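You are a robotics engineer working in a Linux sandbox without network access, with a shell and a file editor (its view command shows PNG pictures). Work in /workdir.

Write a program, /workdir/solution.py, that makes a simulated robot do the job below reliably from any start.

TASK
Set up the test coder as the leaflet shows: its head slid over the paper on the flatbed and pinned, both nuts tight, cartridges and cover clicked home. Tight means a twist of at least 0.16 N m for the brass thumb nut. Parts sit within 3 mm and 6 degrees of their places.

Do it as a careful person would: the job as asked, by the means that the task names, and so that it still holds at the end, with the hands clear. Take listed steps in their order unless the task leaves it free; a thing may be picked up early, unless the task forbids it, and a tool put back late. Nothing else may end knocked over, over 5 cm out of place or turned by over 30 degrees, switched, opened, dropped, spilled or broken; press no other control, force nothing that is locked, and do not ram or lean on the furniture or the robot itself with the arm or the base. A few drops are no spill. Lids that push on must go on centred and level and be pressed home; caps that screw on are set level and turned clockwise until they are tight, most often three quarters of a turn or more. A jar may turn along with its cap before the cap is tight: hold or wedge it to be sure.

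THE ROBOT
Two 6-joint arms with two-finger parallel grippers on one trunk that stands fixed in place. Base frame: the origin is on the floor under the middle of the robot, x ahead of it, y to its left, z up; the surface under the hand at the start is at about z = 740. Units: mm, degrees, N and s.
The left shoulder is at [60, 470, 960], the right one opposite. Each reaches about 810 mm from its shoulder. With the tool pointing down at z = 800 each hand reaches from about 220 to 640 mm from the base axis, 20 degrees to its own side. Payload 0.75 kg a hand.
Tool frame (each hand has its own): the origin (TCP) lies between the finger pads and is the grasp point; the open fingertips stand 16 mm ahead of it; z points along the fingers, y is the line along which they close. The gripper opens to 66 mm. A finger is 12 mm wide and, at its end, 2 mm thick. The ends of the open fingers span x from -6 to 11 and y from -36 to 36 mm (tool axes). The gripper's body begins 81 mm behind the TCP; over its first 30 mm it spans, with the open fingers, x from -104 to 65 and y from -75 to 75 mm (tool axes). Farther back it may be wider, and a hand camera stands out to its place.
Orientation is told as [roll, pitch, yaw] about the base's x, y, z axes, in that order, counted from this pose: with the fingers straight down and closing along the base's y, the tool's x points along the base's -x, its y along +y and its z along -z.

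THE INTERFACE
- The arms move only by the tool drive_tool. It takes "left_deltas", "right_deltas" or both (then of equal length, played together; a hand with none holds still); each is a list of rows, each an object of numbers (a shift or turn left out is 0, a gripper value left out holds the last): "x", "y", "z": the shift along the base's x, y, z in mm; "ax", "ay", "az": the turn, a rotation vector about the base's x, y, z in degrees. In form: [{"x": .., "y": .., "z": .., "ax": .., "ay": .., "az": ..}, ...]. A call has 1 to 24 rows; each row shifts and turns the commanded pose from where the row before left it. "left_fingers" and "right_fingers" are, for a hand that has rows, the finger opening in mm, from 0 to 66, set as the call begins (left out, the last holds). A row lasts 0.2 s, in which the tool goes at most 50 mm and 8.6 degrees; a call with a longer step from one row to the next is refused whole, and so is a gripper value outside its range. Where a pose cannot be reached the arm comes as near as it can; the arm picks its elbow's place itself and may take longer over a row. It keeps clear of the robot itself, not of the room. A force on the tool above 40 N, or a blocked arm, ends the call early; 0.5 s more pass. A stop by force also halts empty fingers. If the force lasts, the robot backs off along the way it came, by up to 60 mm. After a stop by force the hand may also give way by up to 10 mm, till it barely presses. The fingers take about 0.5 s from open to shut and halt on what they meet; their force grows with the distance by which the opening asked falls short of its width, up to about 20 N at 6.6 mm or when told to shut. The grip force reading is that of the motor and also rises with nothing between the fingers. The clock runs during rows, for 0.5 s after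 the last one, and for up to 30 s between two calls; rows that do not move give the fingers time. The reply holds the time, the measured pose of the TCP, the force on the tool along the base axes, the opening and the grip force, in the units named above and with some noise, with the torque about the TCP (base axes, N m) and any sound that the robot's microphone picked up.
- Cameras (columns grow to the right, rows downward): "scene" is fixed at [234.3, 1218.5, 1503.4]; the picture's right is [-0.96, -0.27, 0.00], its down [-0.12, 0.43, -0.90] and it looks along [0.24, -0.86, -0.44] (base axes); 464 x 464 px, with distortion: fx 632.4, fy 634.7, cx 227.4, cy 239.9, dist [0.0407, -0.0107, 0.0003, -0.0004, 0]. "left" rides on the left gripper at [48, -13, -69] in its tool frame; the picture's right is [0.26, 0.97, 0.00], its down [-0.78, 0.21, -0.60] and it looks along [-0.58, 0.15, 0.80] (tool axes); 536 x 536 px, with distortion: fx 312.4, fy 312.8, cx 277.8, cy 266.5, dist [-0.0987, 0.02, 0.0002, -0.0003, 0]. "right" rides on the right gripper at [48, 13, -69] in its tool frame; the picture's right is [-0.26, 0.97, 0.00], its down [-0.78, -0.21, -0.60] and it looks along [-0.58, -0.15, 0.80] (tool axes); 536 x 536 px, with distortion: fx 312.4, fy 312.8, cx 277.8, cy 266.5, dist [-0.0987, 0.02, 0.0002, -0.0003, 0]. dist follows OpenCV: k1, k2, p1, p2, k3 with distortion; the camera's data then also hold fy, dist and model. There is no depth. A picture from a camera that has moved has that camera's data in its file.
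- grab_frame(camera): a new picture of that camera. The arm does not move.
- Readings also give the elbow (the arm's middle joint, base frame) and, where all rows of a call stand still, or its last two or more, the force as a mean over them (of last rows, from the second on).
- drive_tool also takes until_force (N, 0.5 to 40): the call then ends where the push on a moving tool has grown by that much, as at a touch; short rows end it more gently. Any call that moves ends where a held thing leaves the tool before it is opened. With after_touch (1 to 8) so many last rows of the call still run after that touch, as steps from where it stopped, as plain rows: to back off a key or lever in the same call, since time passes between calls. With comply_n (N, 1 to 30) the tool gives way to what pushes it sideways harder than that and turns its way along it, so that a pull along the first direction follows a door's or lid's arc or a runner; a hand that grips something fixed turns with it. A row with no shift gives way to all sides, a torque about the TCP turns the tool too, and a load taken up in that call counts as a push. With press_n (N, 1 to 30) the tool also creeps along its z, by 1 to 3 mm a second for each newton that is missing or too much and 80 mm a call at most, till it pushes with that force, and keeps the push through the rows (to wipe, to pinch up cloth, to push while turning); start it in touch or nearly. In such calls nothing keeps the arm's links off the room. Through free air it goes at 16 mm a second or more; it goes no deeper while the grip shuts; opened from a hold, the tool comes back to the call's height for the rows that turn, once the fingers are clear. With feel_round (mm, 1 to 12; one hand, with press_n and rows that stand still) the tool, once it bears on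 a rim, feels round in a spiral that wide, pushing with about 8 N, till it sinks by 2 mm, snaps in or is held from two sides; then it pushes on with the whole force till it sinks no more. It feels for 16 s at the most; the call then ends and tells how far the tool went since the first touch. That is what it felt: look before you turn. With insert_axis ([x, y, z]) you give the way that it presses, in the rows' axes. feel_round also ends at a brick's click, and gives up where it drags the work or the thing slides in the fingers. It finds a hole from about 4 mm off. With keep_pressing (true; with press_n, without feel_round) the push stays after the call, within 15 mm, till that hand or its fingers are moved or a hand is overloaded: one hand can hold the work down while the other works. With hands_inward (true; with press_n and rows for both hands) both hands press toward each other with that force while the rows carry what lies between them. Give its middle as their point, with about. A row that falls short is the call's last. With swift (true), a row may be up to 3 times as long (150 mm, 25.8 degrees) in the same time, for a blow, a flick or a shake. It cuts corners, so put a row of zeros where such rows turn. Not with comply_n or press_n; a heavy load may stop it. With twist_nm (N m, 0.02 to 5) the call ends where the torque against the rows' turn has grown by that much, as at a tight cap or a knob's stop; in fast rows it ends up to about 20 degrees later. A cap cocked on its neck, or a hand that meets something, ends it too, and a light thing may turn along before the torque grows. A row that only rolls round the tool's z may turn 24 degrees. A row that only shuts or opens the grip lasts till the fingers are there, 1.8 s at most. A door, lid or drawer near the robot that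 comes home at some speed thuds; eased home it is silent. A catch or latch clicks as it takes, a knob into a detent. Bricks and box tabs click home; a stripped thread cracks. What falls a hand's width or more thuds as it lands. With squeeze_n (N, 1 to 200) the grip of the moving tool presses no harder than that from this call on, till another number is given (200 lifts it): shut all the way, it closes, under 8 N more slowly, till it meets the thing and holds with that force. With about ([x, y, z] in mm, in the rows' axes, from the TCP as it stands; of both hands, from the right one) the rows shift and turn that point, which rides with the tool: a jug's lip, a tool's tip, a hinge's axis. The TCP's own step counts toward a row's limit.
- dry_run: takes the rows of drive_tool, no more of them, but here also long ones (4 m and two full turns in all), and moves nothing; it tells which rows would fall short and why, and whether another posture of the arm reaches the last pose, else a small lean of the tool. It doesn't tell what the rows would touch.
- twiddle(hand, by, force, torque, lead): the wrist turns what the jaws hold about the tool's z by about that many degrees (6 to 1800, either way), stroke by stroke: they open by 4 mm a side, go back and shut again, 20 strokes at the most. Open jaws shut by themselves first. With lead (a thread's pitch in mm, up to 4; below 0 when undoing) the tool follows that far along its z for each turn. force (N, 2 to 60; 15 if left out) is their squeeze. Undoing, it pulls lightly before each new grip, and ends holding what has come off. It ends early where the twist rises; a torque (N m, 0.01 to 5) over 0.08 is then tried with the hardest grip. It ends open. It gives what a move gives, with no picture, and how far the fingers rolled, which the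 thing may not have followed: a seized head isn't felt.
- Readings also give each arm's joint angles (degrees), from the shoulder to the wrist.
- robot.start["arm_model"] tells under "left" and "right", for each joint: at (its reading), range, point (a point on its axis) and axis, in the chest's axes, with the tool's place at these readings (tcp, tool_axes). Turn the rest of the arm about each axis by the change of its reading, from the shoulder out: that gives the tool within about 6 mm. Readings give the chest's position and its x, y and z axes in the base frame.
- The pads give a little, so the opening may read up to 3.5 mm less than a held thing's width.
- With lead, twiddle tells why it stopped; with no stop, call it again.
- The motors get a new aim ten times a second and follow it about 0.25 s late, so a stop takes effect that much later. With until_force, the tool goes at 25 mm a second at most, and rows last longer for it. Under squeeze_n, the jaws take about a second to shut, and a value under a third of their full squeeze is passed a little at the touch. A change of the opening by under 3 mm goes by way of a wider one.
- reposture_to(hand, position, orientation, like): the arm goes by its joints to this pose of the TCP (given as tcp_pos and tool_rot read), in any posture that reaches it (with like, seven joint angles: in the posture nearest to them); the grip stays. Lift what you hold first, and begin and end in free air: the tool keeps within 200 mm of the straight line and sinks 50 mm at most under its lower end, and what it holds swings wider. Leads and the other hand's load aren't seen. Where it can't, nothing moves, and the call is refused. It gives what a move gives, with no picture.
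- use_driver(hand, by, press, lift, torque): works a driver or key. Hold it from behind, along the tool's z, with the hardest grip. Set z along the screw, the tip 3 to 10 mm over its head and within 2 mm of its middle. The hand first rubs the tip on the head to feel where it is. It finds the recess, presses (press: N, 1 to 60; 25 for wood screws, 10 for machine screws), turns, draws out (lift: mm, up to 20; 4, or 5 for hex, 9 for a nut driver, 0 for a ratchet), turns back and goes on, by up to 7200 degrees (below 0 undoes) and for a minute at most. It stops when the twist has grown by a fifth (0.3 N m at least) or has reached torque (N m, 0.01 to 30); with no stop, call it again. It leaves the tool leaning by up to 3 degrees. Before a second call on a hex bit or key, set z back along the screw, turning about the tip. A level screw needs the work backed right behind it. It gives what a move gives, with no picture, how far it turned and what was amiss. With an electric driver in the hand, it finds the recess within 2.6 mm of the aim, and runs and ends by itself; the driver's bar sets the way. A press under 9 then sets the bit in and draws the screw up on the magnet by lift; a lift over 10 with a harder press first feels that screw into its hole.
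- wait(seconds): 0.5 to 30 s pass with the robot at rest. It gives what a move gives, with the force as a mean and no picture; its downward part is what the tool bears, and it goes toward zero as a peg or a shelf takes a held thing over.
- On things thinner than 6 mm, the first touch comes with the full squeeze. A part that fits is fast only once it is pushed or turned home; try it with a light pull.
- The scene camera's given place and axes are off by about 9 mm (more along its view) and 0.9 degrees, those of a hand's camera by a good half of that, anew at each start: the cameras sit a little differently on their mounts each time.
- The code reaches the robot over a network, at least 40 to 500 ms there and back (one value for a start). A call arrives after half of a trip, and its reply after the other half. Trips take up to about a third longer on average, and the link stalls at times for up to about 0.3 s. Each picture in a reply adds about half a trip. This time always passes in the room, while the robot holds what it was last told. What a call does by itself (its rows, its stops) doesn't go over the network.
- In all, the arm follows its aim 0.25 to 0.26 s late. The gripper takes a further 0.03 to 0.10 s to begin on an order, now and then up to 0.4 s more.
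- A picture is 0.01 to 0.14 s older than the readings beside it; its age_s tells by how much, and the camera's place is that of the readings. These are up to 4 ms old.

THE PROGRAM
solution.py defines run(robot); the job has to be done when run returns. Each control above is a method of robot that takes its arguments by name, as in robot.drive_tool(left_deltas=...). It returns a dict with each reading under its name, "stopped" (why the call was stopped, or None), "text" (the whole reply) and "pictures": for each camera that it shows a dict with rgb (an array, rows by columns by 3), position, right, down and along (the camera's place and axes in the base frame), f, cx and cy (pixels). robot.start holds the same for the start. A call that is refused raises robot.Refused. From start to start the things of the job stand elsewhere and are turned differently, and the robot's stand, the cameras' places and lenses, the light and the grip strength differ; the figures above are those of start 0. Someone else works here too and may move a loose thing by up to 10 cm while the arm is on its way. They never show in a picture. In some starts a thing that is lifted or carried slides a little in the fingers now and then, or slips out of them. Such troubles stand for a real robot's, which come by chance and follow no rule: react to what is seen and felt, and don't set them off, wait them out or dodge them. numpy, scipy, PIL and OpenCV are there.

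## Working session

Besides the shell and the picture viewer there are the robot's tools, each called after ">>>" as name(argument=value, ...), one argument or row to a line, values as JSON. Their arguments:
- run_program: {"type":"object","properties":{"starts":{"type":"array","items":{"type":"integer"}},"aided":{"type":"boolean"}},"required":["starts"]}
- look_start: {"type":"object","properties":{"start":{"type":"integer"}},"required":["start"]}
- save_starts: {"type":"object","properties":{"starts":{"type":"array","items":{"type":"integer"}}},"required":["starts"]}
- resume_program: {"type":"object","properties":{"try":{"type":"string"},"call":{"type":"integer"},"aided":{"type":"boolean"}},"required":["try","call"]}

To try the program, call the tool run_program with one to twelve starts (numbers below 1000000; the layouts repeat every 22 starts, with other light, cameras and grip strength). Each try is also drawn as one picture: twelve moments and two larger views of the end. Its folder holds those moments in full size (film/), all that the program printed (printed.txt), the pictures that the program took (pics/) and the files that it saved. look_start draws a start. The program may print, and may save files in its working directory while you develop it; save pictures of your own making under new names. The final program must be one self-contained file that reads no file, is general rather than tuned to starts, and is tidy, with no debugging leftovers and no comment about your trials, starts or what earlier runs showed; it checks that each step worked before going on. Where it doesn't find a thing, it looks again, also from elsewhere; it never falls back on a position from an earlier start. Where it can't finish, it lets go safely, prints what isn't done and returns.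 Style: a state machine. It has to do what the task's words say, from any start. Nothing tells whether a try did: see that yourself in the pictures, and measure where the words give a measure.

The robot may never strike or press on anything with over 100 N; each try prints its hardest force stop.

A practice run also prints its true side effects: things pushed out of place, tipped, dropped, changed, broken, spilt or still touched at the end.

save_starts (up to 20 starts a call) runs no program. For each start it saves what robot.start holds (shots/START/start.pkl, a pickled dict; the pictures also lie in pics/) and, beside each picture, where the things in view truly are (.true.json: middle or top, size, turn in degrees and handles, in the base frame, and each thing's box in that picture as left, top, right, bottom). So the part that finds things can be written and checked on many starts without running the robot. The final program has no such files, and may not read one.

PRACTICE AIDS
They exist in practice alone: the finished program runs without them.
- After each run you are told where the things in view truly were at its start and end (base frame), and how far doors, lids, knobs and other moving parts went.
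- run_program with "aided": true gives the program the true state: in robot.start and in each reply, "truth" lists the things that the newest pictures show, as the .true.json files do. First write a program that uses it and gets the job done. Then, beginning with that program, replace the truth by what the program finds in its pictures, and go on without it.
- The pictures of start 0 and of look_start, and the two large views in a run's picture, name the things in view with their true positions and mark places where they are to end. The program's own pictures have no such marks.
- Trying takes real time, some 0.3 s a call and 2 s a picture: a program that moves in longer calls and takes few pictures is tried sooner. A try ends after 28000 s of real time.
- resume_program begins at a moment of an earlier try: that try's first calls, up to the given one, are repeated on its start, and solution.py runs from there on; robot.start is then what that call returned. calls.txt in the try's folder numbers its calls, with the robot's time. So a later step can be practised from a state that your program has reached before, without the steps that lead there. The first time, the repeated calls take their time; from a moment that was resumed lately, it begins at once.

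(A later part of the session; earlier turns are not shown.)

>>> run_program(
  starts=[44,45,49,52,53,54,55,56,58,63,64,65],
  aided=true,
)

```text
start 44: the program ran to its end; ended at 1147 s after 549 calls; force stops 0; side effects: none; picture: runs/024_start44/film.png
truly, at the start (base frame, mm): paper guide middle [454.0, -339.0, 748.0], turned -179.0 degrees; paper guide middle [368.0, -336.0, 748.0], turned -68.0 degrees; hold-down roller middle [512.0, -400.0, 760.0], turned -90.0 degrees; photo eye middle [323.0, -495.0, 764.0], turned 35.0 degrees; brass thumb nut middle [702.0, -385.0, 748.0], turned 137.0 degrees; brass thumb nut middle [664.0, -308.0, 748.0], turned -40.0 degrees; print cartridge middle [548.0, 191.0, 770.0], turned -59.0 degrees; print cartridge middle [330.0, 117.0, 770.0], turned 127.0 degrees; print cartridge middle [640.0, 74.0, 770.0], turned -120.0 degrees; head cover middle [376.0, 285.0, 765.0], turned 101.0 degrees; coder head middle [524.0, -3.0, 807.0], slid to 0.0 (shut 0.0, open 215.0)
truly, at the end (base frame, mm): paper guide middle [411.0, -211.0, 770.0], turned 90.0 degrees; hold-down roller middle [352.0, -151.0, 773.0], turned -90.0 degrees; photo eye middle [484.0, -93.0, 806.0], turned 125.0 degrees; brass thumb nut middle [395.0, -211.0, 786.0], turned -85.0 degrees; print cartridge middle [484.0, -126.0, 804.0], turned -90.0 degrees; print cartridge middle [484.0, -150.0, 805.0], turned 90.0 degrees; print cartridge middle [484.0, -174.0, 805.0], turned 90.0 degrees; head cover middle [484.0, -150.0, 833.0], turned 90.0 degrees
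truly, parts that move: coder head slides from 0 (shut) to 215 (open) mm: 0 at the start, 0 to 145.4 on the way, 145.1 at the end
The coder is set up.
calls 550 pics 120 real 1981 cpu 188

start 45: the program ran to its end; ended at 1435 s after 648 calls; force stops 0; side effects: none; picture: runs/024_start45/film.png
truly, at the start (base frame, mm): paper guide middle [333.0, -373.0, 748.0], turned 64.0 degrees; paper guide middle [378.0, -305.0, 748.0], turned 75.0 degrees; hold-down roller middle [512.0, -300.0, 760.0], turned -90.0 degrees; lock pin middle [643.0, -318.0, 750.0], turned -8.0 degrees; photo eye middle [368.0, -254.0, 764.0], turned 136.0 degrees; brass thumb nut middle [721.0, -194.0, 748.0], turned 35.0 degrees; brass thumb nut middle [490.0, -427.0, 748.0], turned -162.0 degrees; print cartridge middle [509.0, 314.0, 770.0], turned 129.0 degrees; print cartridge middle [398.0, 329.0, 770.0], turned 41.0 degrees; print cartridge middle [498.0, 235.0, 770.0], turned -18.0 degrees; head cover middle [473.0, 468.0, 765.0], turned -32.0 degrees; coder head middle [524.0, 97.0, 807.0], slid to 0.0 (shut 0.0, open 215.0)
truly, at the end (base frame, mm): paper guide middle [411.0, 11.0, 770.0], turned -90.0 degrees; paper guide middle [411.0, -111.0, 770.0], turned 89.0 degrees; hold-down roller middle [354.0, -49.0, 773.0], turned 90.0 degrees; lock pin middle [564.0, -50.0, 858.0], turned 88.0 degrees; photo eye middle [484.0, 7.0, 806.0], turned 3.0 degrees; brass thumb nut middle [395.0, -111.0, 786.0], turned 157.0 degrees; brass thumb nut middle [395.0, 11.0, 786.0], turned -11.0 degrees; head cover middle [484.0, -50.0, 833.0], turned 90.0 degrees
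truly, parts that move: coder head slides from 0 (shut) to 215 (open) mm: 0 at the start, 0 to 145.9 on the way, 145 at the end
The coder is set up.
calls 649 pics 156 real 2286 cpu 304

start 49: the program ran to its end; ended at 1491 s after 699 calls; force stops 1, the hardest at 40 N; side effects: none; picture: runs/024_start49/film.png
truly, at the start (base frame, mm): paper guide middle [721.0, -245.0, 748.0], turned 19.0 degrees; paper guide middle [346.0, -416.0, 748.0], turned 130.0 degrees; hold-down roller middle [462.0, -250.0, 760.0], turned -90.0 degrees; lock pin middle [383.0, -177.0, 750.0], turned -89.0 degrees; photo eye middle [597.0, -219.0, 764.0], turned 118.0 degrees; brass thumb nut middle [398.0, -313.0, 748.0], turned -138.0 degrees; brass thumb nut middle [379.0, -197.0, 748.0], turned 107.0 degrees; print cartridge middle [447.0, 285.0, 770.0], turned -19.0 degrees; print cartridge middle [325.0, 504.0, 770.0], turned -36.0 degrees; print cartridge middle [383.0, 441.0, 770.0], turned 109.0 degrees; head cover middle [328.0, 312.0, 765.0], turned 134.0 degrees; coder head middle [474.0, 147.0, 807.0], slid to 0.0 (shut 0.0, open 215.0); leaflet middle [776.0, 296.0, 873.0], turned -98.0 degrees
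truly, at the end (base frame, mm): paper guide middle [361.0, -60.0, 770.0], turned 90.0 degrees; paper guide middle [361.0, 61.0, 770.0], turned -90.0 degrees; hold-down roller middle [303.0, 1.0, 773.0], turned 90.0 degrees; photo eye middle [434.0, 57.0, 806.0], turned 58.0 degrees; brass thumb nut middle [345.0, 61.0, 786.0], turned -95.0 degrees; brass thumb nut middle [345.0, -61.0, 786.0], turned 8.0 degrees; head cover middle [434.0, 0.0, 833.0], turned 90.0 degrees
truly, parts that move: coder head slides from 0 (shut) to 215 (open) mm: 0 at the start, 0 to 145.5 on the way, 145.3 at the end
The coder is set up.
calls 700 pics 165 real 2411 cpu 318

start 52: the program ran to its end; ended at 1173 s after 582 calls; force stops 1, the hardest at 40 N; side effects: none; picture: runs/024_start52/film.png
truly, at the start (base frame, mm): paper guide middle [609.0, -273.0, 748.0], turned 163.0 degrees; paper guide middle [366.0, -184.0, 748.0], turned -73.0 degrees; hold-down roller middle [462.0, -250.0, 760.0], turned -90.0 degrees; lock pin middle [283.0, -170.0, 750.0], turned 99.0 degrees; photo eye middle [426.0, -391.0, 764.0], turned 43.0 degrees; brass thumb nut middle [374.0, -351.0, 748.0], turned 168.0 degrees; brass thumb nut middle [668.0, -217.0, 748.0], turned -154.0 degrees; print cartridge middle [414.0, 286.0, 770.0], turned -71.0 degrees; print cartridge middle [487.0, 323.0, 770.0], turned 26.0 degrees; print cartridge middle [317.0, 456.0, 770.0], turned 86.0 degrees; head cover middle [431.0, 479.0, 765.0], turned 91.0 degrees; coder head middle [474.0, 147.0, 807.0], slid to 0.0 (shut 0.0, open 215.0)
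truly, at the end (base frame, mm): paper guide middle [361.0, 61.0, 770.0], turned 89.0 degrees; paper guide middle [361.0, -62.0, 770.0], turned -90.0 degrees; hold-down roller middle [303.0, 0.0, 773.0], turned -90.0 degrees; lock pin middle [514.0, 0.0, 858.0], turned 86.0 degrees; photo eye middle [434.0, 56.0, 806.0], turned 30.0 degrees; brass thumb nut middle [345.0, 61.0, 786.0], turned 1.0 degrees; brass thumb nut middle [345.0, -61.0, 786.0], turned -21.0 degrees; head cover middle [434.0, 0.0, 833.0], turned 89.0 degrees
truly, parts that move: coder head slides from 0 (shut) to 215 (open) mm: 0 at the start, 0 to 145.6 on the way, 145.2 at the end
The coder is set up.
calls 583 pics 112 real 1851 cpu 149

start 53: the program ran to its end; ended at 1061 s after 498 calls; force stops 0; side effects: none; picture: runs/024_start53/film.png
truly, at the start (base frame, mm): paper guide middle [284.0, -84.0, 748.0], turned 117.0 degrees; paper guide middle [322.0, -210.0, 748.0], turned 93.0 degrees; hold-down roller middle [462.0, -150.0, 760.0], turned -90.0 degrees; lock pin middle [316.0, -303.0, 750.0], turned -124.0 degrees; photo eye middle [568.0, -223.0, 764.0], turned -94.0 degrees; brass thumb nut middle [394.0, -68.0, 748.0], turned 96.0 degrees; brass thumb nut middle [321.0, -164.0, 748.0], turned 76.0 degrees; print cartridge middle [339.0, 384.0, 770.0], turned 150.0 degrees; print cartridge middle [597.0, 297.0, 770.0], turned 96.0 degrees; print cartridge middle [314.0, 609.0, 770.0], turned -37.0 degrees; head cover middle [563.0, 396.0, 765.0], turned 87.0 degrees; coder head middle [474.0, 247.0, 807.0], slid to 0.0 (shut 0.0, open 215.0)
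truly, at the end (base frame, mm): paper guide middle [361.0, 161.0, 770.0], turned -90.0 degrees; paper guide middle [361.0, 39.0, 770.0], turned -90.0 degrees; hold-down roller middle [303.0, 99.0, 773.0], turned 90.0 degrees; lock pin middle [514.0, 100.0, 858.0], turned 121.0 degrees; photo eye middle [434.0, 157.0, 806.0], turned -31.0 degrees; brass thumb nut middle [345.0, 39.0, 786.0], turned -159.0 degrees; brass thumb nut middle [345.0, 161.0, 786.0], turned 170.0 degrees; head cover middle [434.0, 100.0, 833.0], turned 90.0 degrees
truly, parts that move: coder head slides from 0 (shut) to 215 (open) mm: 0 at the start, 0 to 145.5 on the way, 145 at the end
The coder is set up.
calls 499 pics 104 real 1746 cpu 141

start 54: the program ran to its end; ended at 1106 s after 489 calls; force stops 0; side effects: none; picture: runs/024_start54/film.png
truly, at the start (base frame, mm): paper guide middle [395.0, -260.0, 748.0], turned 88.0 degrees; paper guide middle [427.0, -346.0, 748.0], turned 14.0 degrees; hold-down roller middle [512.0, -300.0, 760.0], turned -90.0 degrees; lock pin middle [389.0, -205.0, 750.0], turned 31.0 degrees; photo eye middle [321.0, -180.0, 764.0], turned -104.0 degrees; brass thumb nut middle [678.0, -201.0, 748.0], turned -180.0 degrees; brass thumb nut middle [307.0, -228.0, 748.0], turned 142.0 degrees; print cartridge middle [692.0, 175.0, 770.0], turned 150.0 degrees; print cartridge middle [299.0, 97.0, 770.0], turned 4.0 degrees; print cartridge middle [437.0, 243.0, 770.0], turned -3.0 degrees; head cover middle [617.0, 363.0, 765.0], turned 32.0 degrees; coder head middle [524.0, 97.0, 807.0], slid to 0.0 (shut 0.0, open 215.0)
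truly, at the end (base frame, mm): paper guide middle [411.0, -111.0, 770.0], turned -90.0 degrees; paper guide middle [411.0, 12.0, 770.0], turned 90.0 degrees; hold-down roller middle [352.0, -51.0, 773.0], turned -90.0 degrees; lock pin middle [565.0, -51.0, 858.0], turned 165.0 degrees; photo eye middle [484.0, 6.0, 806.0], turned -102.0 degrees; brass thumb nut middle [395.0, -111.0, 786.0], turned -142.0 degrees; brass thumb nut middle [395.0, 11.0, 786.0], turned 30.0 degrees; head cover middle [484.0, -50.0, 833.0], turned 90.0 degrees
truly, parts that move: coder head slides from 0 (shut) to 215 (open) mm: 0 at the start, 0 to 145.4 on the way, 145.3 at the end
The coder is set up.
calls 490 pics 107 real 1799 cpu 144

start 55: the program ran to its end; ended at 1122 s after 510 calls; force stops 0; side effects: none; picture: runs/024_start55/film.png
truly, at the start (base frame, mm): paper guide middle [436.0, -385.0, 748.0], turned -177.0 degrees; paper guide middle [365.0, -199.0, 748.0], turned 122.0 degrees; hold-down roller middle [462.0, -250.0, 760.0], turned -90.0 degrees; lock pin middle [282.0, -260.0, 750.0], turned -37.0 degrees; photo eye middle [387.0, -268.0, 764.0], turned -1.0 degrees; brass thumb nut middle [255.0, -124.0, 748.0], turned -53.0 degrees; brass thumb nut middle [678.0, -320.0, 748.0], turned -139.0 degrees; print cartridge middle [297.0, 336.0, 770.0], turned 137.0 degrees; print cartridge middle [329.0, 268.0, 770.0], turned -21.0 degrees; print cartridge middle [412.0, 287.0, 770.0], turned 156.0 degrees; head cover middle [545.0, 406.0, 765.0], turned 159.0 degrees; coder head middle [474.0, 147.0, 807.0], slid to 0.0 (shut 0.0, open 215.0)
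truly, at the end (base frame, mm): paper guide middle [361.0, 61.0, 770.0], turned -90.0 degrees; paper guide middle [361.0, -61.0, 770.0], turned 90.0 degrees; hold-down roller middle [304.0, -1.0, 773.0], turned 90.0 degrees; lock pin middle [514.0, 0.0, 858.0], turned 135.0 degrees; photo eye middle [434.0, 56.0, 806.0], turned 46.0 degrees; brass thumb nut middle [345.0, 61.0, 786.0], turned -93.0 degrees; brass thumb nut middle [345.0, -61.0, 786.0], turned -41.0 degrees; head cover middle [434.0, 0.0, 833.0], turned 90.0 degrees
truly, parts that move: coder head slides from 0 (shut) to 215 (open) mm: 0 at the start, 0 to 146.5 on the way, 145 at the end
The coder is set up.
calls 511 pics 114 real 1848 cpu 155

start 56: the program ran to its end; ended at 969 s after 471 calls; force stops 0; side effects: none; picture: runs/024_start56/film.png
truly, at the start (base frame, mm): paper guide middle [615.0, -204.0, 748.0], turned -166.0 degrees; paper guide middle [470.0, -415.0, 748.0], turned -65.0 degrees; hold-down roller middle [462.0, -250.0, 760.0], turned -90.0 degrees; lock pin middle [346.0, -189.0, 750.0], turned 170.0 degrees; photo eye middle [328.0, -365.0, 764.0], turned -149.0 degrees; brass thumb nut middle [393.0, -243.0, 748.0], turned -15.0 degrees; brass thumb nut middle [379.0, -330.0, 748.0], turned -105.0 degrees; print cartridge middle [443.0, 314.0, 770.0], turned 179.0 degrees; print cartridge middle [375.0, 411.0, 770.0], turned 115.0 degrees; print cartridge middle [244.0, 1.0, 770.0], turned 0.0 degrees; head cover middle [529.0, 381.0, 765.0], turned -122.0 degrees; coder head middle [474.0, 147.0, 807.0], slid to 0.0 (shut 0.0, open 215.0)
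truly, at the end (base frame, mm): paper guide middle [361.0, -61.0, 770.0], turned -90.0 degrees; paper guide middle [361.0, 62.0, 770.0], turned 90.0 degrees; hold-down roller middle [303.0, 0.0, 773.0], turned -90.0 degrees; lock pin middle [515.0, 0.0, 858.0], turned -171.0 degrees; photo eye middle [434.0, 56.0, 806.0], turned 75.0 degrees; brass thumb nut middle [345.0, -61.0, 786.0], turned 84.0 degrees; brass thumb nut middle [345.0, 61.0, 786.0], turned 92.0 degrees; head cover middle [434.0, 0.0, 833.0], turned 90.0 degrees
truly, parts that move: coder head slides from 0 (shut) to 215 (open) mm: 0 at the start, 0 to 145.5 on the way, 145 at the end
The coder is set up.
calls 472 pics 103 real 1769 cpu 156

start 58: the program ran to its end; ended at 1262 s after 541 calls; force stops 0; side effects: none; picture: runs/024_start58/film.png
truly, at the start (base frame, mm): paper guide middle [647.0, -210.0, 748.0], turned 4.0 degrees; paper guide middle [377.0, -408.0, 748.0], turned -66.0 degrees; hold-down roller middle [462.0, -350.0, 760.0], turned -90.0 degrees; lock pin middle [599.0, -88.0, 750.0], turned 64.0 degrees; photo eye middle [275.0, -236.0, 764.0], turned -32.0 degrees; brass thumb nut middle [544.0, -463.0, 748.0], turned -121.0 degrees; brass thumb nut middle [295.0, -321.0, 748.0], turned -102.0 degrees; print cartridge middle [398.0, 169.0, 770.0], turned 123.0 degrees; print cartridge middle [319.0, 367.0, 770.0], turned -61.0 degrees; print cartridge middle [499.0, 179.0, 770.0], turned 26.0 degrees; head cover middle [356.0, 269.0, 765.0], turned -153.0 degrees; coder head middle [474.0, 47.0, 807.0], slid to 0.0 (shut 0.0, open 215.0)
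truly, at the end (base frame, mm): paper guide middle [361.0, -161.0, 770.0], turned 91.0 degrees; paper guide middle [362.0, -38.0, 770.0], turned 90.0 degrees; hold-down roller middle [304.0, -101.0, 773.0], turned 90.0 degrees; brass thumb nut middle [345.0, -39.0, 786.0], turned 24.0 degrees; head cover middle [434.0, -100.0, 833.0], turned 90.0 degrees
truly, parts that move: coder head slides from 0 (shut) to 215 (open) mm: 0 at the start, 0 to 148.3 on the way, 145.1 at the end
The coder is set up.
calls 542 pics 115 real 2057 cpu 228

start 63: the program ran to its end; ended at 1000 s after 486 calls; force stops 0; side effects: none; picture: runs/024_start63/film.png
truly, at the start (base frame, mm): paper guide middle [323.0, -184.0, 748.0], turned -160.0 degrees; paper guide middle [381.0, -262.0, 748.0], turned -25.0 degrees; hold-down roller middle [462.0, -250.0, 760.0], turned -90.0 degrees; lock pin middle [460.0, -380.0, 750.0], turned -56.0 degrees; photo eye middle [297.0, -312.0, 764.0], turned 82.0 degrees; brass thumb nut middle [282.0, -262.0, 748.0], turned -98.0 degrees; brass thumb nut middle [611.0, -237.0, 748.0], turned -30.0 degrees; print cartridge middle [592.0, 160.0, 770.0], turned -171.0 degrees; print cartridge middle [395.0, 455.0, 770.0], turned 27.0 degrees; print cartridge middle [287.0, 531.0, 770.0], turned -112.0 degrees; head cover middle [377.0, 366.0, 765.0], turned -106.0 degrees; coder head middle [474.0, 147.0, 807.0], slid to 0.0 (shut 0.0, open 215.0)
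truly, at the end (base frame, mm): paper guide middle [361.0, -60.0, 770.0], turned -90.0 degrees; paper guide middle [361.0, 62.0, 770.0], turned 90.0 degrees; hold-down roller middle [303.0, 1.0, 773.0], turned 90.0 degrees; photo eye middle [434.0, 57.0, 806.0], turned 8.0 degrees; brass thumb nut middle [345.0, 61.0, 786.0], turned -144.0 degrees; brass thumb nut middle [345.0, -61.0, 786.0], turned -7.0 degrees; head cover middle [434.0, 0.0, 833.0], turned 90.0 degrees
truly, parts that move: coder head slides from 0 (shut) to 215 (open) mm: 0 at the start, 0 to 145.5 on the way, 144.8 at the end
The coder is set up.
calls 487 pics 106 real 1782 cpu 159

start 64: the program ran to its end; ended at 1179 s after 498 calls; force stops 0; side effects: none; picture: runs/024_start64/film.png
truly, at the start (base frame, mm): paper guide middle [478.0, -145.0, 748.0], turned -84.0 degrees; paper guide middle [342.0, -317.0, 748.0], turned -85.0 degrees; hold-down roller middle [462.0, -250.0, 760.0], turned -90.0 degrees; lock pin middle [582.0, -129.0, 750.0], turned -13.0 degrees; photo eye middle [369.0, -188.0, 764.0], turned -49.0 degrees; brass thumb nut middle [581.0, -209.0, 748.0], turned 178.0 degrees; brass thumb nut middle [322.0, -190.0, 748.0], turned 174.0 degrees; print cartridge middle [353.0, 325.0, 770.0], turned 33.0 degrees; print cartridge middle [473.0, 292.0, 770.0], turned -66.0 degrees; print cartridge middle [416.0, 253.0, 770.0], turned -19.0 degrees; head cover middle [388.0, 449.0, 765.0], turned 128.0 degrees; coder head middle [474.0, 147.0, 807.0], slid to 0.0 (shut 0.0, open 215.0)
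truly, at the end (base frame, mm): paper guide middle [361.0, -61.0, 770.0], turned -90.0 degrees; paper guide middle [362.0, 62.0, 770.0], turned 90.0 degrees; hold-down roller middle [304.0, 0.0, 773.0], turned 90.0 degrees; lock pin middle [514.0, 0.0, 858.0], turned 178.0 degrees; photo eye middle [434.0, 56.0, 806.0], turned 26.0 degrees; brass thumb nut middle [345.0, -61.0, 786.0], turned -173.0 degrees; brass thumb nut middle [345.0, 61.0, 786.0], turned 32.0 degrees; head cover middle [434.0, 0.0, 833.0], turned 90.0 degrees
truly, parts that move: coder head slides from 0 (shut) to 215 (open) mm: 0 at the start, 0 to 145.4 on the way, 145.3 at the end
The coder is set up.
calls 499 pics 105 real 1863 cpu 148

start 65: the program ran to its end; ended at 993 s after 502 calls; force stops 0; side effects: none; picture: runs/024_start65/film.png
truly, at the start (base frame, mm): paper guide middle [305.0, -290.0, 748.0], turned 173.0 degrees; paper guide middle [676.0, -227.0, 748.0], turned 115.0 degrees; hold-down roller middle [462.0, -350.0, 760.0], turned -90.0 degrees; lock pin middle [460.0, -536.0, 750.0], turned -168.0 degrees; photo eye middle [312.0, -360.0, 764.0], turned 27.0 degrees; brass thumb nut middle [383.0, -400.0, 748.0], turned -108.0 degrees; brass thumb nut middle [393.0, -286.0, 748.0], turned -116.0 degrees; print cartridge middle [337.0, 189.0, 770.0], turned 126.0 degrees; print cartridge middle [287.0, 257.0, 770.0], turned -104.0 degrees; print cartridge middle [451.0, 321.0, 770.0], turned -31.0 degrees; head cover middle [486.0, 223.0, 765.0], turned 64.0 degrees; coder head middle [474.0, 47.0, 807.0], slid to 0.0 (shut 0.0, open 215.0)
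truly, at the end (base frame, mm): paper guide middle [361.0, -39.0, 770.0], turned 90.0 degrees; paper guide middle [361.0, -161.0, 770.0], turned -90.0 degrees; hold-down roller middle [302.0, -101.0, 773.0], turned -90.0 degrees; lock pin middle [515.0, -100.0, 858.0], turned 88.0 degrees; photo eye middle [434.0, -43.0, 806.0], turned 114.0 degrees; brass thumb nut middle [345.0, -161.0, 786.0], turned 24.0 degrees; brass thumb nut middle [345.0, -39.0, 786.0], turned -39.0 degrees; print cartridge middle [434.0, -76.0, 804.0], turned -90.0 degrees; print cartridge middle [434.0, -100.0, 804.0], turned 90.0 degrees; print cartridge middle [434.0, -124.0, 804.0], turned -90.0 degrees; head cover middle [434.0, -100.0, 833.0], turned 90.0 degrees
truly, parts that move: coder head slides from 0 (shut) to 215 (open) mm: 0 at the start, 0 to 146.4 on the way, 145 at the end
The coder is set up.
calls 503 pics 107 real 1701 cpu 143
```

```bash
cd /workdir; pgrep -af python | head; echo; cat /tmp/plan.txt | cut -c1-200 | head -60; echo; wc -l /tmp/drop.txt; grep -c OK /tmp/drop.txt; grep FAIL /tmp/drop.txt | cut -c1-200 | head -50
```

```text
8450 sh -c python3 t_drop.py 0:120 > /tmp/drop.txt 2>&1

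0 [ 450. -150.] | gui R 1.0 fit 0.7 | gui R 1.0 fit 0.7 | nut R 0.8 | nut R 0.3 fit 0.3 | nut R 1.2 | nut R 0.3 fit 0.3 | rol R 0.1 fit 0.6 | slide R 1.2 49 | pin R 2.7 fit 4.9 | bla L 0.0 | bla R 0.1
 t=87
1 [450. -50.] | gui R 1.3 fit 1.0 | gui R 1.8 fit 0.9 | nut R 0.4 fit 0.8 | nut R 3.9 | nut R 0.3 fit 0.3 | rol R 0.1 fit 0.6 | slide L 1.0 29 | pin R 3.8 fit 3.6 | bla L 1.0 fit 2.3 | blu L 0.1 | blu
 t=72
2 [400.   0.] | gui R 2.2 fit 1.0 | gui R 4.1~ | gui R 1.0 fit 0.7 | nut R 0.8 | nut L 0.3 fit 0.3 | nut R 0.5 fit 0.3 | rol R 0.1 fit 0.6 | slide L 0.4 29 | pin R 3.8 fit 3.6 | bla R 2.8~ | bla L 0.1
 t=680
3 [ 400. -200.] | gui R 1.0 fit 0.7 | gui R 1.0 fit 0.7 | nut R 0.4 fit 0.3 | nut R 0.8 | nut R 0.3 fit 0.3 | rol R 0.1 fit 0.6 | slide R 0.6 29 | pin R 5.6~ | pin R 3.4 fit 3.4 | bla L 0.4 | bla R 0.
 t=292
4 [ 450. -100.] | gui R 1.0 fit 0.7 | gui R 1.0 fit 0.7 | nut R 0.4 fit 0.3 | nut R 0.4 fit 0.3 | rol R 0.1 fit 0.6 | slide L 1.6 29 | pin R 2.1 fit 5.9 | bla L 0.0 | bla R 0.1 fit 0.9 | blu L 0.0 | b
 t=172
5 [400.   0.] | gui R 2.2 fit 1.0 | gui R 6.0 fit 3.0 | nut R 0.8 | nut L 0.3 fit 0.3 | nut R 0.6 fit 0.3 | rol R 0.1 fit 0.6 | slide L 0.4 29 | pin R 4.0 fit 3.4 | bla L 0.1 fit 0.9 | blu L 0.1 fit 1
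 t=41
6 [ 400. -100.] | gui R 1.0 fit 0.7 | gui R 4.4 fit 1.3 | nut R 0.4 fit 0.3 | nut R 0.4 fit 0.3 | rol R 0.1 fit 0.6 | slide L 1.0 29 | pin R 3.8 fit 3.6 | bla L 1.1 fit 2.4 | blu L 0.0 | blu R 0.1 fit
 t=93
7 [400. -50.] | gui R 1.0 fit 0.7 | gui R 2.2 fit 0.6 | nut R 0.4 fit 0.3 | nut R 0.4 fit 0.3 | rol R 0.1 fit 0.6 | slide L 0.5 29 | pin L 12.4~ | pin L 3.4 fit 3.4 | bla L 0.4 fit 1.6 | blu L 0.6 fit
 t=170
8 [400.   0.] | gui R 2.2 fit 1.0 | gui R 1.0 fit 0.7 | nut R 0.8 | nut L 0.3 fit 0.3 | nut R 1.2 | nut R 0.3 fit 0.3 | rol R 0.1 fit 0.6 | slide L 0.4 29 | pin R 3.5 fit 4.1 | bla L 0.1 fit 0.9 | blu
 t=91
9 [400. 100.] | gui L 3.5 fit 0.9 | gui R 1.3 fit 1.0 | nut R 0.4 | nut L 0.3 fit 0.3 | nut R 0.4 fit 0.6 | rol R 0.4 fit 1.1 | slide L 0.4 29 | pin R 3.3 fit 4.2 | bla L 0.0 fit 0.7 | blu L 0.2 fit 0
 t=69
10 [450. -50.] | gui R 1.3 fit 1.0 | gui R 2.0 fit 0.7 | nut R 0.4 fit 0.8 | nut R 1.7 | nut R 0.3 fit 0.3 | rol R 0.1 fit 0.6 | slide L 1.0 29 | pin R 4.0 fit 3.4 | bla R 0.3 fit 1.6 | blu L 1.8 fit 
 t=69
11 [400.   0.] | gui R 2.2 fit 1.0 | gui R 1.0 fit 0.7 | nut R 0.8 | nut L 0.3 fit 0.3 | nut R 1.0 | nut R 0.3 fit 0.3 | rol R 0.1 fit 0.6 | slide L 0.4 29 | pin R 0.9 | pin R 3.8 fit 3.6 | bla L 0.1 
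 t=167
12 [400.   0.] | gui R 2.2 fit 1.0 | gui R 4.0 fit 1.3 | nut R 0.8 | nut L 0.3 fit 0.3 | nut R 0.4 fit 0.3 | rol R 0.1 fit 0.6 | slide L 0.4 29 | pin R 2.5 fit 5.1 | bla L 0.1 fit 0.9 | blu L 0.1 fit 
 t=73
13 [ 450. -150.] | gui R 1.0 fit 0.7 | gui R 1.0 fit 0.7 | nut R 0.4 fit 0.3 | nut R 0.6 fit 0.3 | rol R 0.1 fit 0.6 | slide R 1.2 49 | pin R 5.1~ | pin R 3.8 fit 3.6 | bla R 0.2 fit 0.9 | blu L 0.0 |
 t=154
14 [ 400. -100.] | gui R 1.0 fit 0.7 | gui R 4.5 fit 1.8 | nut R 0.4 fit 0.3 | nut R 0.5 fit 0.3 | rol R 0.1 fit 0.6 | pin R 12.9~ | slide L 1.0 29 | pin R 3.4 fit 3.4 | bla L 0.1 | bla R 0.0 fit 0.7 
 t=89
15 [400.   0.] | gui R 2.2 fit 1.0   missing right paper guide
 | nut R 0.8 | nut L 0.3 fit 0.3 | nut R 0.7 | nut R 0.3 fit 0.3 | rol R 0.1 fit 0.6 | slide L 0.4 29 | pin R 3.8 fit 3.6 | bla L 0.1 fit 0.9 | blu L 0.1 fit 1.4 | red L 3.6~ | red L 0.5 fit 1.9 | cov
 t=74
16 [400. 200.] | gui L 3.1 fit 0.8 | gui L 4.1~ | gui L 1.0 fit 0.7 | nut R 0.4 | nut L 0.4 fit 0.3 | nut R 0.4 | nut L 0.4 fit 0.3 | rol L 1.2 fit 2.0 | slide L 0.4 29 | pin R 0.8 | pin L 4.0 fit 3.4
 t=91
17 [400.   0.] | gui R 2.2 fit 1.0 | gui R 1.0 fit 0.7 | nut R 0.8 | nut L 0.3 fit 0.3 | nut R 0.4 fit 0.3 | rol R 0.1 fit 0.6 | slide L 0.4 29 | pin R 3.8 fit 3.6 | bla L 0.1 fit 0.9 | blu L 5.3 | bl
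 t=36
18 [450. 100.] | gui R 1.0 | gui L 2.6 fit 0.9 | gui R 2.2 fit 1.2 | nut L 0.4 fit 0.3 | nut R 0.4 | nut L 0.3 fit 0.3 | rol R 0.7 fit 1.5 | slide L 0.4 29 | pin L 3.2~ | pin L 3.4 fit 3.4 | bla L 0.0
 t=66
19 [400.   0.] | gui R 2.2 fit 1.0 | gui R 1.0 fit 0.7 | nut R 0.8 | nut L 0.3 fit 0.3 | nut R 0.5 | nut R 0.3 fit 0.3 | rol R 0.1 fit 0.6 | slide L 0.4 29   missing lock pin
 | bla L 0.1 fit 0.9 | blu L 0.1 fit 1.4 | red L 0.6 fit 1.6 | cov L 0.3 fit 0.4 | eye R 0.0 | eye L 0.1 fit 0.3The coder is set up.
 t=34
20 [400.   0.] | gui R 2.2 fit 1.0 | gui R 4.5 fit 1.8 | nut R 0.8 | nut L 0.3 fit 0.3 | nut R 0.5 fit 0.3 | rol R 0.1 fit 0.6 | slide L 0.4 29 | pin R 4.0 fit 3.4 | bla L 0.1 fit 0.9 | blu L 0.1 fit 
 t=33
21 [ 400. -100.] | gui R 1.0 fit 0.7 | gui R 2.9 fit 1.0 | nut R 0.4 fit 0.3 | nut R 0.4 fit 0.3 | rol R 0.1 fit 0.6 | slide L 1.0 29 | pin R 3.8 fit 3.6 | bla L 1.0 fit 2.4 | blu L 0.0 | blu R 0.1 fi
 t=42

28 /tmp/drop.txt
19
1 L10 lock pin stance 0 [114. -40.  33.]  | R27.3~ !!where to set the lock pin down !!where to set the lock pin down !!where to set the lock pin down !!where to set the lock pin down !!where to set th
8 L15 thumb nut stance 1 [ 155. -169.    9.]  | R3.4~ | R2.3~ | R2.4~ | R2.4~ | R2.4~ | R2.4~ | R2.3~ | R2.4~ | R2.4~ !!be taken where it seems to lie FAIL t=1264
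14 L3 cover stance 1 [ -6. 220.  47.]  !!be taken where it seems to lie FAIL t=0
20 L19 thumb nut stance 1 [ 123. -148.    9.]  | R3.8~ !!no free way for the right hand | R3.8~ | R2.4~ | R2.3~ | R2.4~ | R2.4~ | R2.4~ | R3.0~ | R2.3~ | R2.4~ !!be taken where it seems to lie FAIL t=
21 L6 red cartr stance 1 [67. 77. 33.]  | L13.8~ !! to set the red cartridge down !! to set the red cartridge down !! to set the red cartridge down !! to set the red cartridge down !! to set the red c
```

```bash
cd /workdir; ls runs | tail -15; for d in runs/024_*; do echo "== $d"; grep -E "TROUBLE|REPLY" $d/say.txt | cut -c1-220 | head -8; done; wc -l src/*.py
```

```text
023_start0
023_start14
023_start3
024_start44
024_start45
024_start49
024_start52
024_start53
024_start54
024_start55
024_start56
024_start58
024_start63
024_start64
024_start65
== runs/024_start44
[32] TROUBLE the paper guide is not where it was
[187]     REPLY ['stopped in row 8 (right hand): the torque grew by the amount asked; the commanded pose is now the measured one']
[291]     REPLY ['stopped in row 7 (right hand): the torque grew by the amount asked; the commanded pose is now the measured one']
[395]     REPLY ['heard: snap']
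[438]     REPLY ['heard: snap']
[477]     REPLY ['heard: snap']
[518]     REPLY ['heard: snap']
== runs/024_start45
[102]     REPLY ['stopped in row 6 (right hand): the held thing left the tool; the commanded pose is now the measured one']
[102] TROUBLE the thumb nut is not where it was
[135]     REPLY ['stopped in row 7 (left hand): the held thing left the tool; the commanded pose is now the measured one']
[135] TROUBLE the thumb nut is not where it was
[165]     REPLY ['stopped in row 7 (left hand): the held thing left the tool; the commanded pose is now the measured one']
[165] TROUBLE the thumb nut is not where it was
[195]     REPLY ['stopped in row 7 (left hand): the held thing left the tool; the commanded pose is now the measured one']
[195] TROUBLE the thumb nut is not where it was
== runs/024_start49
[100]     REPLY ['stopped in row 6 (right hand): the held thing left the tool; the commanded pose is now the measured one']
[100] TROUBLE the thumb nut is not where it was
[133]     REPLY ['stopped in row 1 (left hand): the held thing left the tool; the commanded pose is now the measured one']
[133] TROUBLE the thumb nut is not where it was
[165]     REPLY ['stopped in row 7 (left hand): the force on the tool passed its limit at 40 N (the readings are from after the stop); the commanded pose is now the measured one']
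[168]     REPLY ['stopped in row 1 (left hand): the held thing left the tool; the commanded pose is now the measured one']
[168] TROUBLE the thumb nut is not where it was
[199]     REPLY ['stopped in row 7 (right hand): the held thing left the tool; the commanded pose is now the measured one']
== runs/024_start52
[82] TROUBLE the thumb nut is not where it was
[105]     REPLY ['stopped in row 6 (right hand): the force on the tool passed its limit at 40 N (the readings are from after the stop); the commanded pose is now the measured one']
[121]     REPLY ['stopped in row 12 (right hand): the held thing left the tool; the commanded pose is now the measured one']
[132] TROUBLE the hand does not come round the nut
[154] TROUBLE the hand does not come round the nut
[167]     REPLY ['stopped in row 10 (right hand): the held thing left the tool; the commanded pose is now the measured one']
[189] TROUBLE the hand does not come round the nut
[201] TROUBLE the hand does not come round the nut
== runs/024_start53
[178]     REPLY ['stopped in row 9 (left hand): the torque grew by the amount asked; the commanded pose is now the measured one']
[261] TROUBLE the hand does not come round the nut
[273] TROUBLE the hand does not come round the nut
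[293]     REPLY ['stopped in row 6 (right hand): the torque grew by the amount asked; the commanded pose is now the measured one']
[381]     REPLY ['heard: snap']
[404]     REPLY ['heard: snap']
[427]     REPLY ['heard: snap']
[449]     REPLY ['heard: snap']
== runs/024_start54
[167]     REPLY ['stopped in row 6 (right hand): the torque grew by the amount asked; the commanded pose is now the measured one']
[272]     REPLY ['stopped in row 9 (right hand): the torque grew by the amount asked; the commanded pose is now the measured one']
[358]     REPLY ['heard: snap']
[381]     REPLY ['heard: snap']
[420]     REPLY ['heard: snap']
[458]     REPLY ['heard: snap']
== runs/024_start55
[175]     REPLY ['stopped in row 8 (left hand): the torque grew by the amount asked; the commanded pose is now the measured one']
[281]     REPLY ['stopped in row 8 (right hand): the torque grew by the amount asked; the commanded pose is now the measured one']
[342] TROUBLE the lock pin is not where it was
[394]     REPLY ['heard: snap']
[416]     REPLY ['heard: snap']
[440]     REPLY ['heard: snap']
[461]     REPLY ['heard: snap']
== runs/024_start56
[176]     REPLY ['stopped in row 7 (left hand): the torque grew by the amount asked; the commanded pose is now the measured one']
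[265]     REPLY ['stopped in row 7 (right hand): the torque grew by the amount asked; the commanded pose is now the measured one']
[349]     REPLY ['heard: snap']
[373]     REPLY ['heard: snap']
[397]     REPLY ['heard: snap']
[420]     REPLY ['heard: snap']
== runs/024_start58
[163]     REPLY ['stopped in row 7 (right hand): the torque grew by the amount asked; the commanded pose is now the measured one']
[249]     REPLY ['stopped in row 8 (right hand): the torque grew by the amount asked; the commanded pose is now the measured one']
[289] TROUBLE the lock pin did not come between the fingers
[385]     REPLY ['heard: snap']
[424]     REPLY ['heard: snap']
[467]     REPLY ['heard: snap']
[511]     REPLY ['heard: snap']
== runs/024_start63
[175]     REPLY ['stopped in row 7 (left hand): the torque grew by the amount asked; the commanded pose is now the measured one']
[281]     REPLY ['stopped in row 8 (right hand): the torque grew by the amount asked; the commanded pose is now the measured one']
[368]     REPLY ['heard: snap']
[390]     REPLY ['heard: snap']
[412]     REPLY ['heard: snap']
[435]     REPLY ['heard: snap']
== runs/024_start64
[178]     REPLY ['stopped in row 8 (left hand): the torque grew by the amount asked; the commanded pose is now the measured one']
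[274]     REPLY ['stopped in row 10 (right hand): the torque grew by the amount asked; the commanded pose is now the measured one']
[379]     REPLY ['heard: snap']
[402]     REPLY ['heard: snap']
[424]     REPLY ['heard: snap']
[445]     REPLY ['heard: snap']
== runs/024_start65
[161]     REPLY ['stopped in row 8 (right hand): the torque grew by the amount asked; the commanded pose is now the measured one']
[254]     REPLY ['stopped in row 9 (right hand): the torque grew by the amount asked; the commanded pose is now the measured one']
[349]     REPLY ['heard: snap']
[389]     REPLY ['heard: snap']
[430]     REPLY ['heard: snap']
[472]     REPLY ['heard: snap']
   263 src/p10_hand.py
   282 src/p11_handling.py
   316 src/p12_job.py
   211 src/p1_geometry.py
   201 src/p2_vision.py
    64 src/p3_gripper.py
    71 src/p4_things.py
   309 src/p5_arm.py
    89 src/p6_sight.py
   160 src/p7_parts.py
   362 src/p8_plan.py
   260 src/p9_find.py
  2588 total
```

```bash
cd /workdir; kill 8452; sed -n '/^\[7[0-9]\]/,/^\[26[0-9]\]/p' runs/024_start45/say.txt | cut -c1-190 | head -90
```

```text
[71]    orient 0.96 244 [-0.   0.  -0.1 -0.   0.   0. ]
[74]   TRY paper guide None miss [0.8 0.7 2.7] slid [-0.  -1.  -4.6] 1.2
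[76]   PRESS 4 [ 0.4  0.  -0.2] 5.6 False
[80]    orient 0.95 313 [ 0.2  0.1  0.2  0.  -0.  -0. ]
[80]   SEATED 0.82 122 excess -0.1
[80] STATE choose cpu 94
[80] STATE fetch cpu 94
[80] FETCH thumb nut right cost 1.0 0.4 direct width 26 lean 0 [  40.5 -377.8    8.7] 
[82]    orient 0.95 81 [ 0.1 -0.1 -0.  -0.  -0.  -0. ]
[82]    sees thumb nut 0.71 0.73 108 [ 0.2  0.2  0.1 -0.   0.   2. ]
[85]   pick miss3 [-1.7  0.6 -0.4]  [ 0.5 -0.2  2.4]
[86]   shut 24.2 of 26
[87]    held  0.82 76 [-0.7 -0.  -1.   0.  -0.  -0. ] foot [ 0.3 -0.  -0.6]
[89]    orient failed 0.96 41
[89] STATE carry cpu 100
[89] STATE fit cpu 100
[89] FIT thumb nut cost 0.6 lean 0 q [  55.    59.9   41.6    1.3   78.  -126.7]
[92]    orient 0.92 170 [ 0.2  0.1 -0.  -0.  -0.  -0. ]
[95]    orient 0.96 138 [-0.1  0.1 -0.2 -0.  -0.  -0. ]
[98]   NUT on [0.8 0.1 5.3] [ 8.5 11.4  4.7]
[99]   NUT turned [0.5 0.2 4.6] [-0.7 -1.7  0. ]
[100]   NUT pulled [ 0.3 -0.9  8.3] [  0.   -2.7 -14.1]
[102]     REPLY ['stopped in row 6 (right hand): the held thing left the tool; the commanded pose is now the measured one']
[102] TROUBLE the thumb nut is not where it was
[102] STATE recover cpu 101
[104] STATE choose cpu 101
[104] STATE search cpu 101
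[107]    orient 0.93 1198 [-0.1 -0.1  0.  -0.   0.  -0. ]
[109]    orient 0.89 1014 [-0.1  0.2 -0.1 -0.   0.  -0. ]
[111]    orient 0.91 1083 [ 0.1 -0.   0.2  0.  -0.  -0. ]
[113]    orient 0.87 1038 [-0.1  0.1 -0.1  0.   0.  -0. ]
[115]    orient 0.89 919 [-0.2 -0.1 -0.  -0.   0.   0. ]
[117]    orient 0.80 517 [-0.1  0.1 -0.4  0.   0.  -0. ]
[120]    orient 0.90 1176 [-0.1 -0.1  0.   0.   0.   0. ]
[122]    orient 0.88 1187 [ 0.1 -0.  -0.   0.   0.   0. ]
[124]    orient 0.91 1187 [-0.1 -0.   0.1  0.   0.   0. ]
[124]    tumbled [-56.9  59.6  54.9] ('0.90 0.93 106', array([-54.4,  61.1,  43.6,  -0.5,  -1.7, 109.6]))
[124]    tumbled [-61.9  49.6  42.9] ('0.59 0.63 96', array([-58.8,  45.1,  47. , -77.5,  10.6,   4.4]))
[124]    tumbled [-56.9  74.6  42.9] ('0.94 0.97 101', array([-54.5,  60.8,  43.7,  -1. ,  -0.2, 109. ]))
[124]    tumbled [-46.9  44.6  31.9] None
[124] found late [('thumb nut', array([-54.6,  60.9,  52.3]), np.float64(0.9998732957091954))]
[124] STATE choose cpu 136
[124] STATE fetch cpu 136
[124] FETCH thumb nut left cost 0.5 0.1 direct width 26 lean 1 [-54.6  60.9  52.3] 
[128]    orient 0.94 272 [-0.  -0.3 -0.2 -0.  -0.  -0. ]
[128]    sees thumb nut 0.67 0.69 106 [ 0.3  0.7  0.1 -0.   0.   1.8]
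[131]   pick miss3 [ 2.7 -1.5  2.5]  [-1.9  2.6  1.6]
[132]   pick miss4 [-0.7  2.2 -2.7] [-2.3  2.4  1.4]
[133]   shut 24.3 of 26
[134]    held  0.71 80 [ 3.4 -0.1 -3.4 -0.  -0.  -0. ] foot [ 3.  -0.1 -0.7]
[135]     REPLY ['stopped in row 7 (left hand): the held thing left the tool; the commanded pose is now the measured one']
[135] TROUBLE the thumb nut is not where it was
[135] STATE recover cpu 143
[137] STATE choose cpu 143
[137] STATE search cpu 143
[139]    orient 0.88 535 [ 0.  0. -0.  0.  0. -0.]
[141]    orient 0.92 1200 [ 0.  -0.   0.1 -0.  -0.   0. ]
[143]    orient 0.89 1019 [-0.  -0.1 -0.1 -0.   0.  -0.1]
[145]    orient 0.85 1205 [ 0.   0.  -0.1  0.   0.   0. ]
[147]    orient 0.88 653 [-0.1  0.3  0.5  0.  -0.  -0. ]
[149]    orient 0.81 875 [-0.   0.1 -0.1  0.1  0.   0. ]
[152]    orient 0.90 1170 [-0.   0.1  0.1  0.   0.   0. ]
[154]    orient 0.88 1181 [-0.1 -0.  -0.  -0.   0.   0. ]
[156]    orient 0.91 1184 [-0.1 -0.   0.   0.   0.   0. ]
[156]    tumbled [-56.9  64.6  54.9] ('0.93 0.96 115', array([-54.4,  61.1,  43.5,   1.2,  -1.5, -90. ]))
[156]    tumbled [-51.9  49.6  42.9] ('0.72 0.74 78', array([-53.4,  68.1,  51.7,  90.4, -41.1,  17.2]))
[156]    tumbled [-41.9  44.6  31.9] ('0.44 0.94 41', array([-45.3,  59.2,  40.1, -33. , -18.8, 114.5]))
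[156]    tumbled [-56.9  89.6  31.9] ('0.15 0.30 116', array([ -47.4,   94.5,   31.5,   33.9,   93.1, -115.5]))
[156] found late [('thumb nut', array([-54.6,  61.2,  52.1]), np.float64(0.9995297269526445))]
[156] STATE choose cpu 173
[156] STATE fetch cpu 173
[156] FETCH thumb nut left cost 0.5 0.1 direct width 26 lean 2 [-54.6  61.2  52.1] 
[159]    orient 0.92 618 [-0.   0.3 -0.3  0.   0.  -0. ]
[159]    sees thumb nut 0.79 0.81 106 [-0.2  0.1  0.1 -0.   0.  -0.5]
[162]   pick miss3 [-0.7  0.1 -1.3]  [ 2.1 -2.6  1.9]
[163]   shut 24.0 of 26
[164]    held  0.82 76 [-0.9 -0.1 -1.6  0.   0.   0. ] foot [-0.2 -0.1 -0.3]
[165]     REPLY ['stopped in row 7 (left hand): the held thing left the tool; the commanded pose is now the measured one']
[165] TROUBLE the thumb nut is not where it was
[165] STATE recover cpu 177
[167] STATE choose cpu 177
[167] STATE search cpu 177
[169]    orient 0.92 1093 [ 0.2 -0.1 -0.2 -0.  -0.   0. ]
[171]    orient 0.89 1017 [ 0.   0.1 -0.  -0.  -0.   0. ]
[173]    orient 0.93 1193 [ 0.1 -0.   0.  -0.  -0.  -0. ]
[175]    orient 0.88 670 [ 0.1  0.  -0.1 -0.  -0.  -0. ]
[177]    orient 0.85 1207 [-0.1  0.  -0.1  0.   0.   0. ]
[179]    orient 0.91 538 [-0.   0.2 -0.1  0.   0.  -0. ]
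[182]    orient 0.90 1173 [0.1 0.1 0.1 0.  0.  0. ]
[184]    orient 0.88 1175 [-0.1  0.1  0.1  0.   0.   0. ]
```

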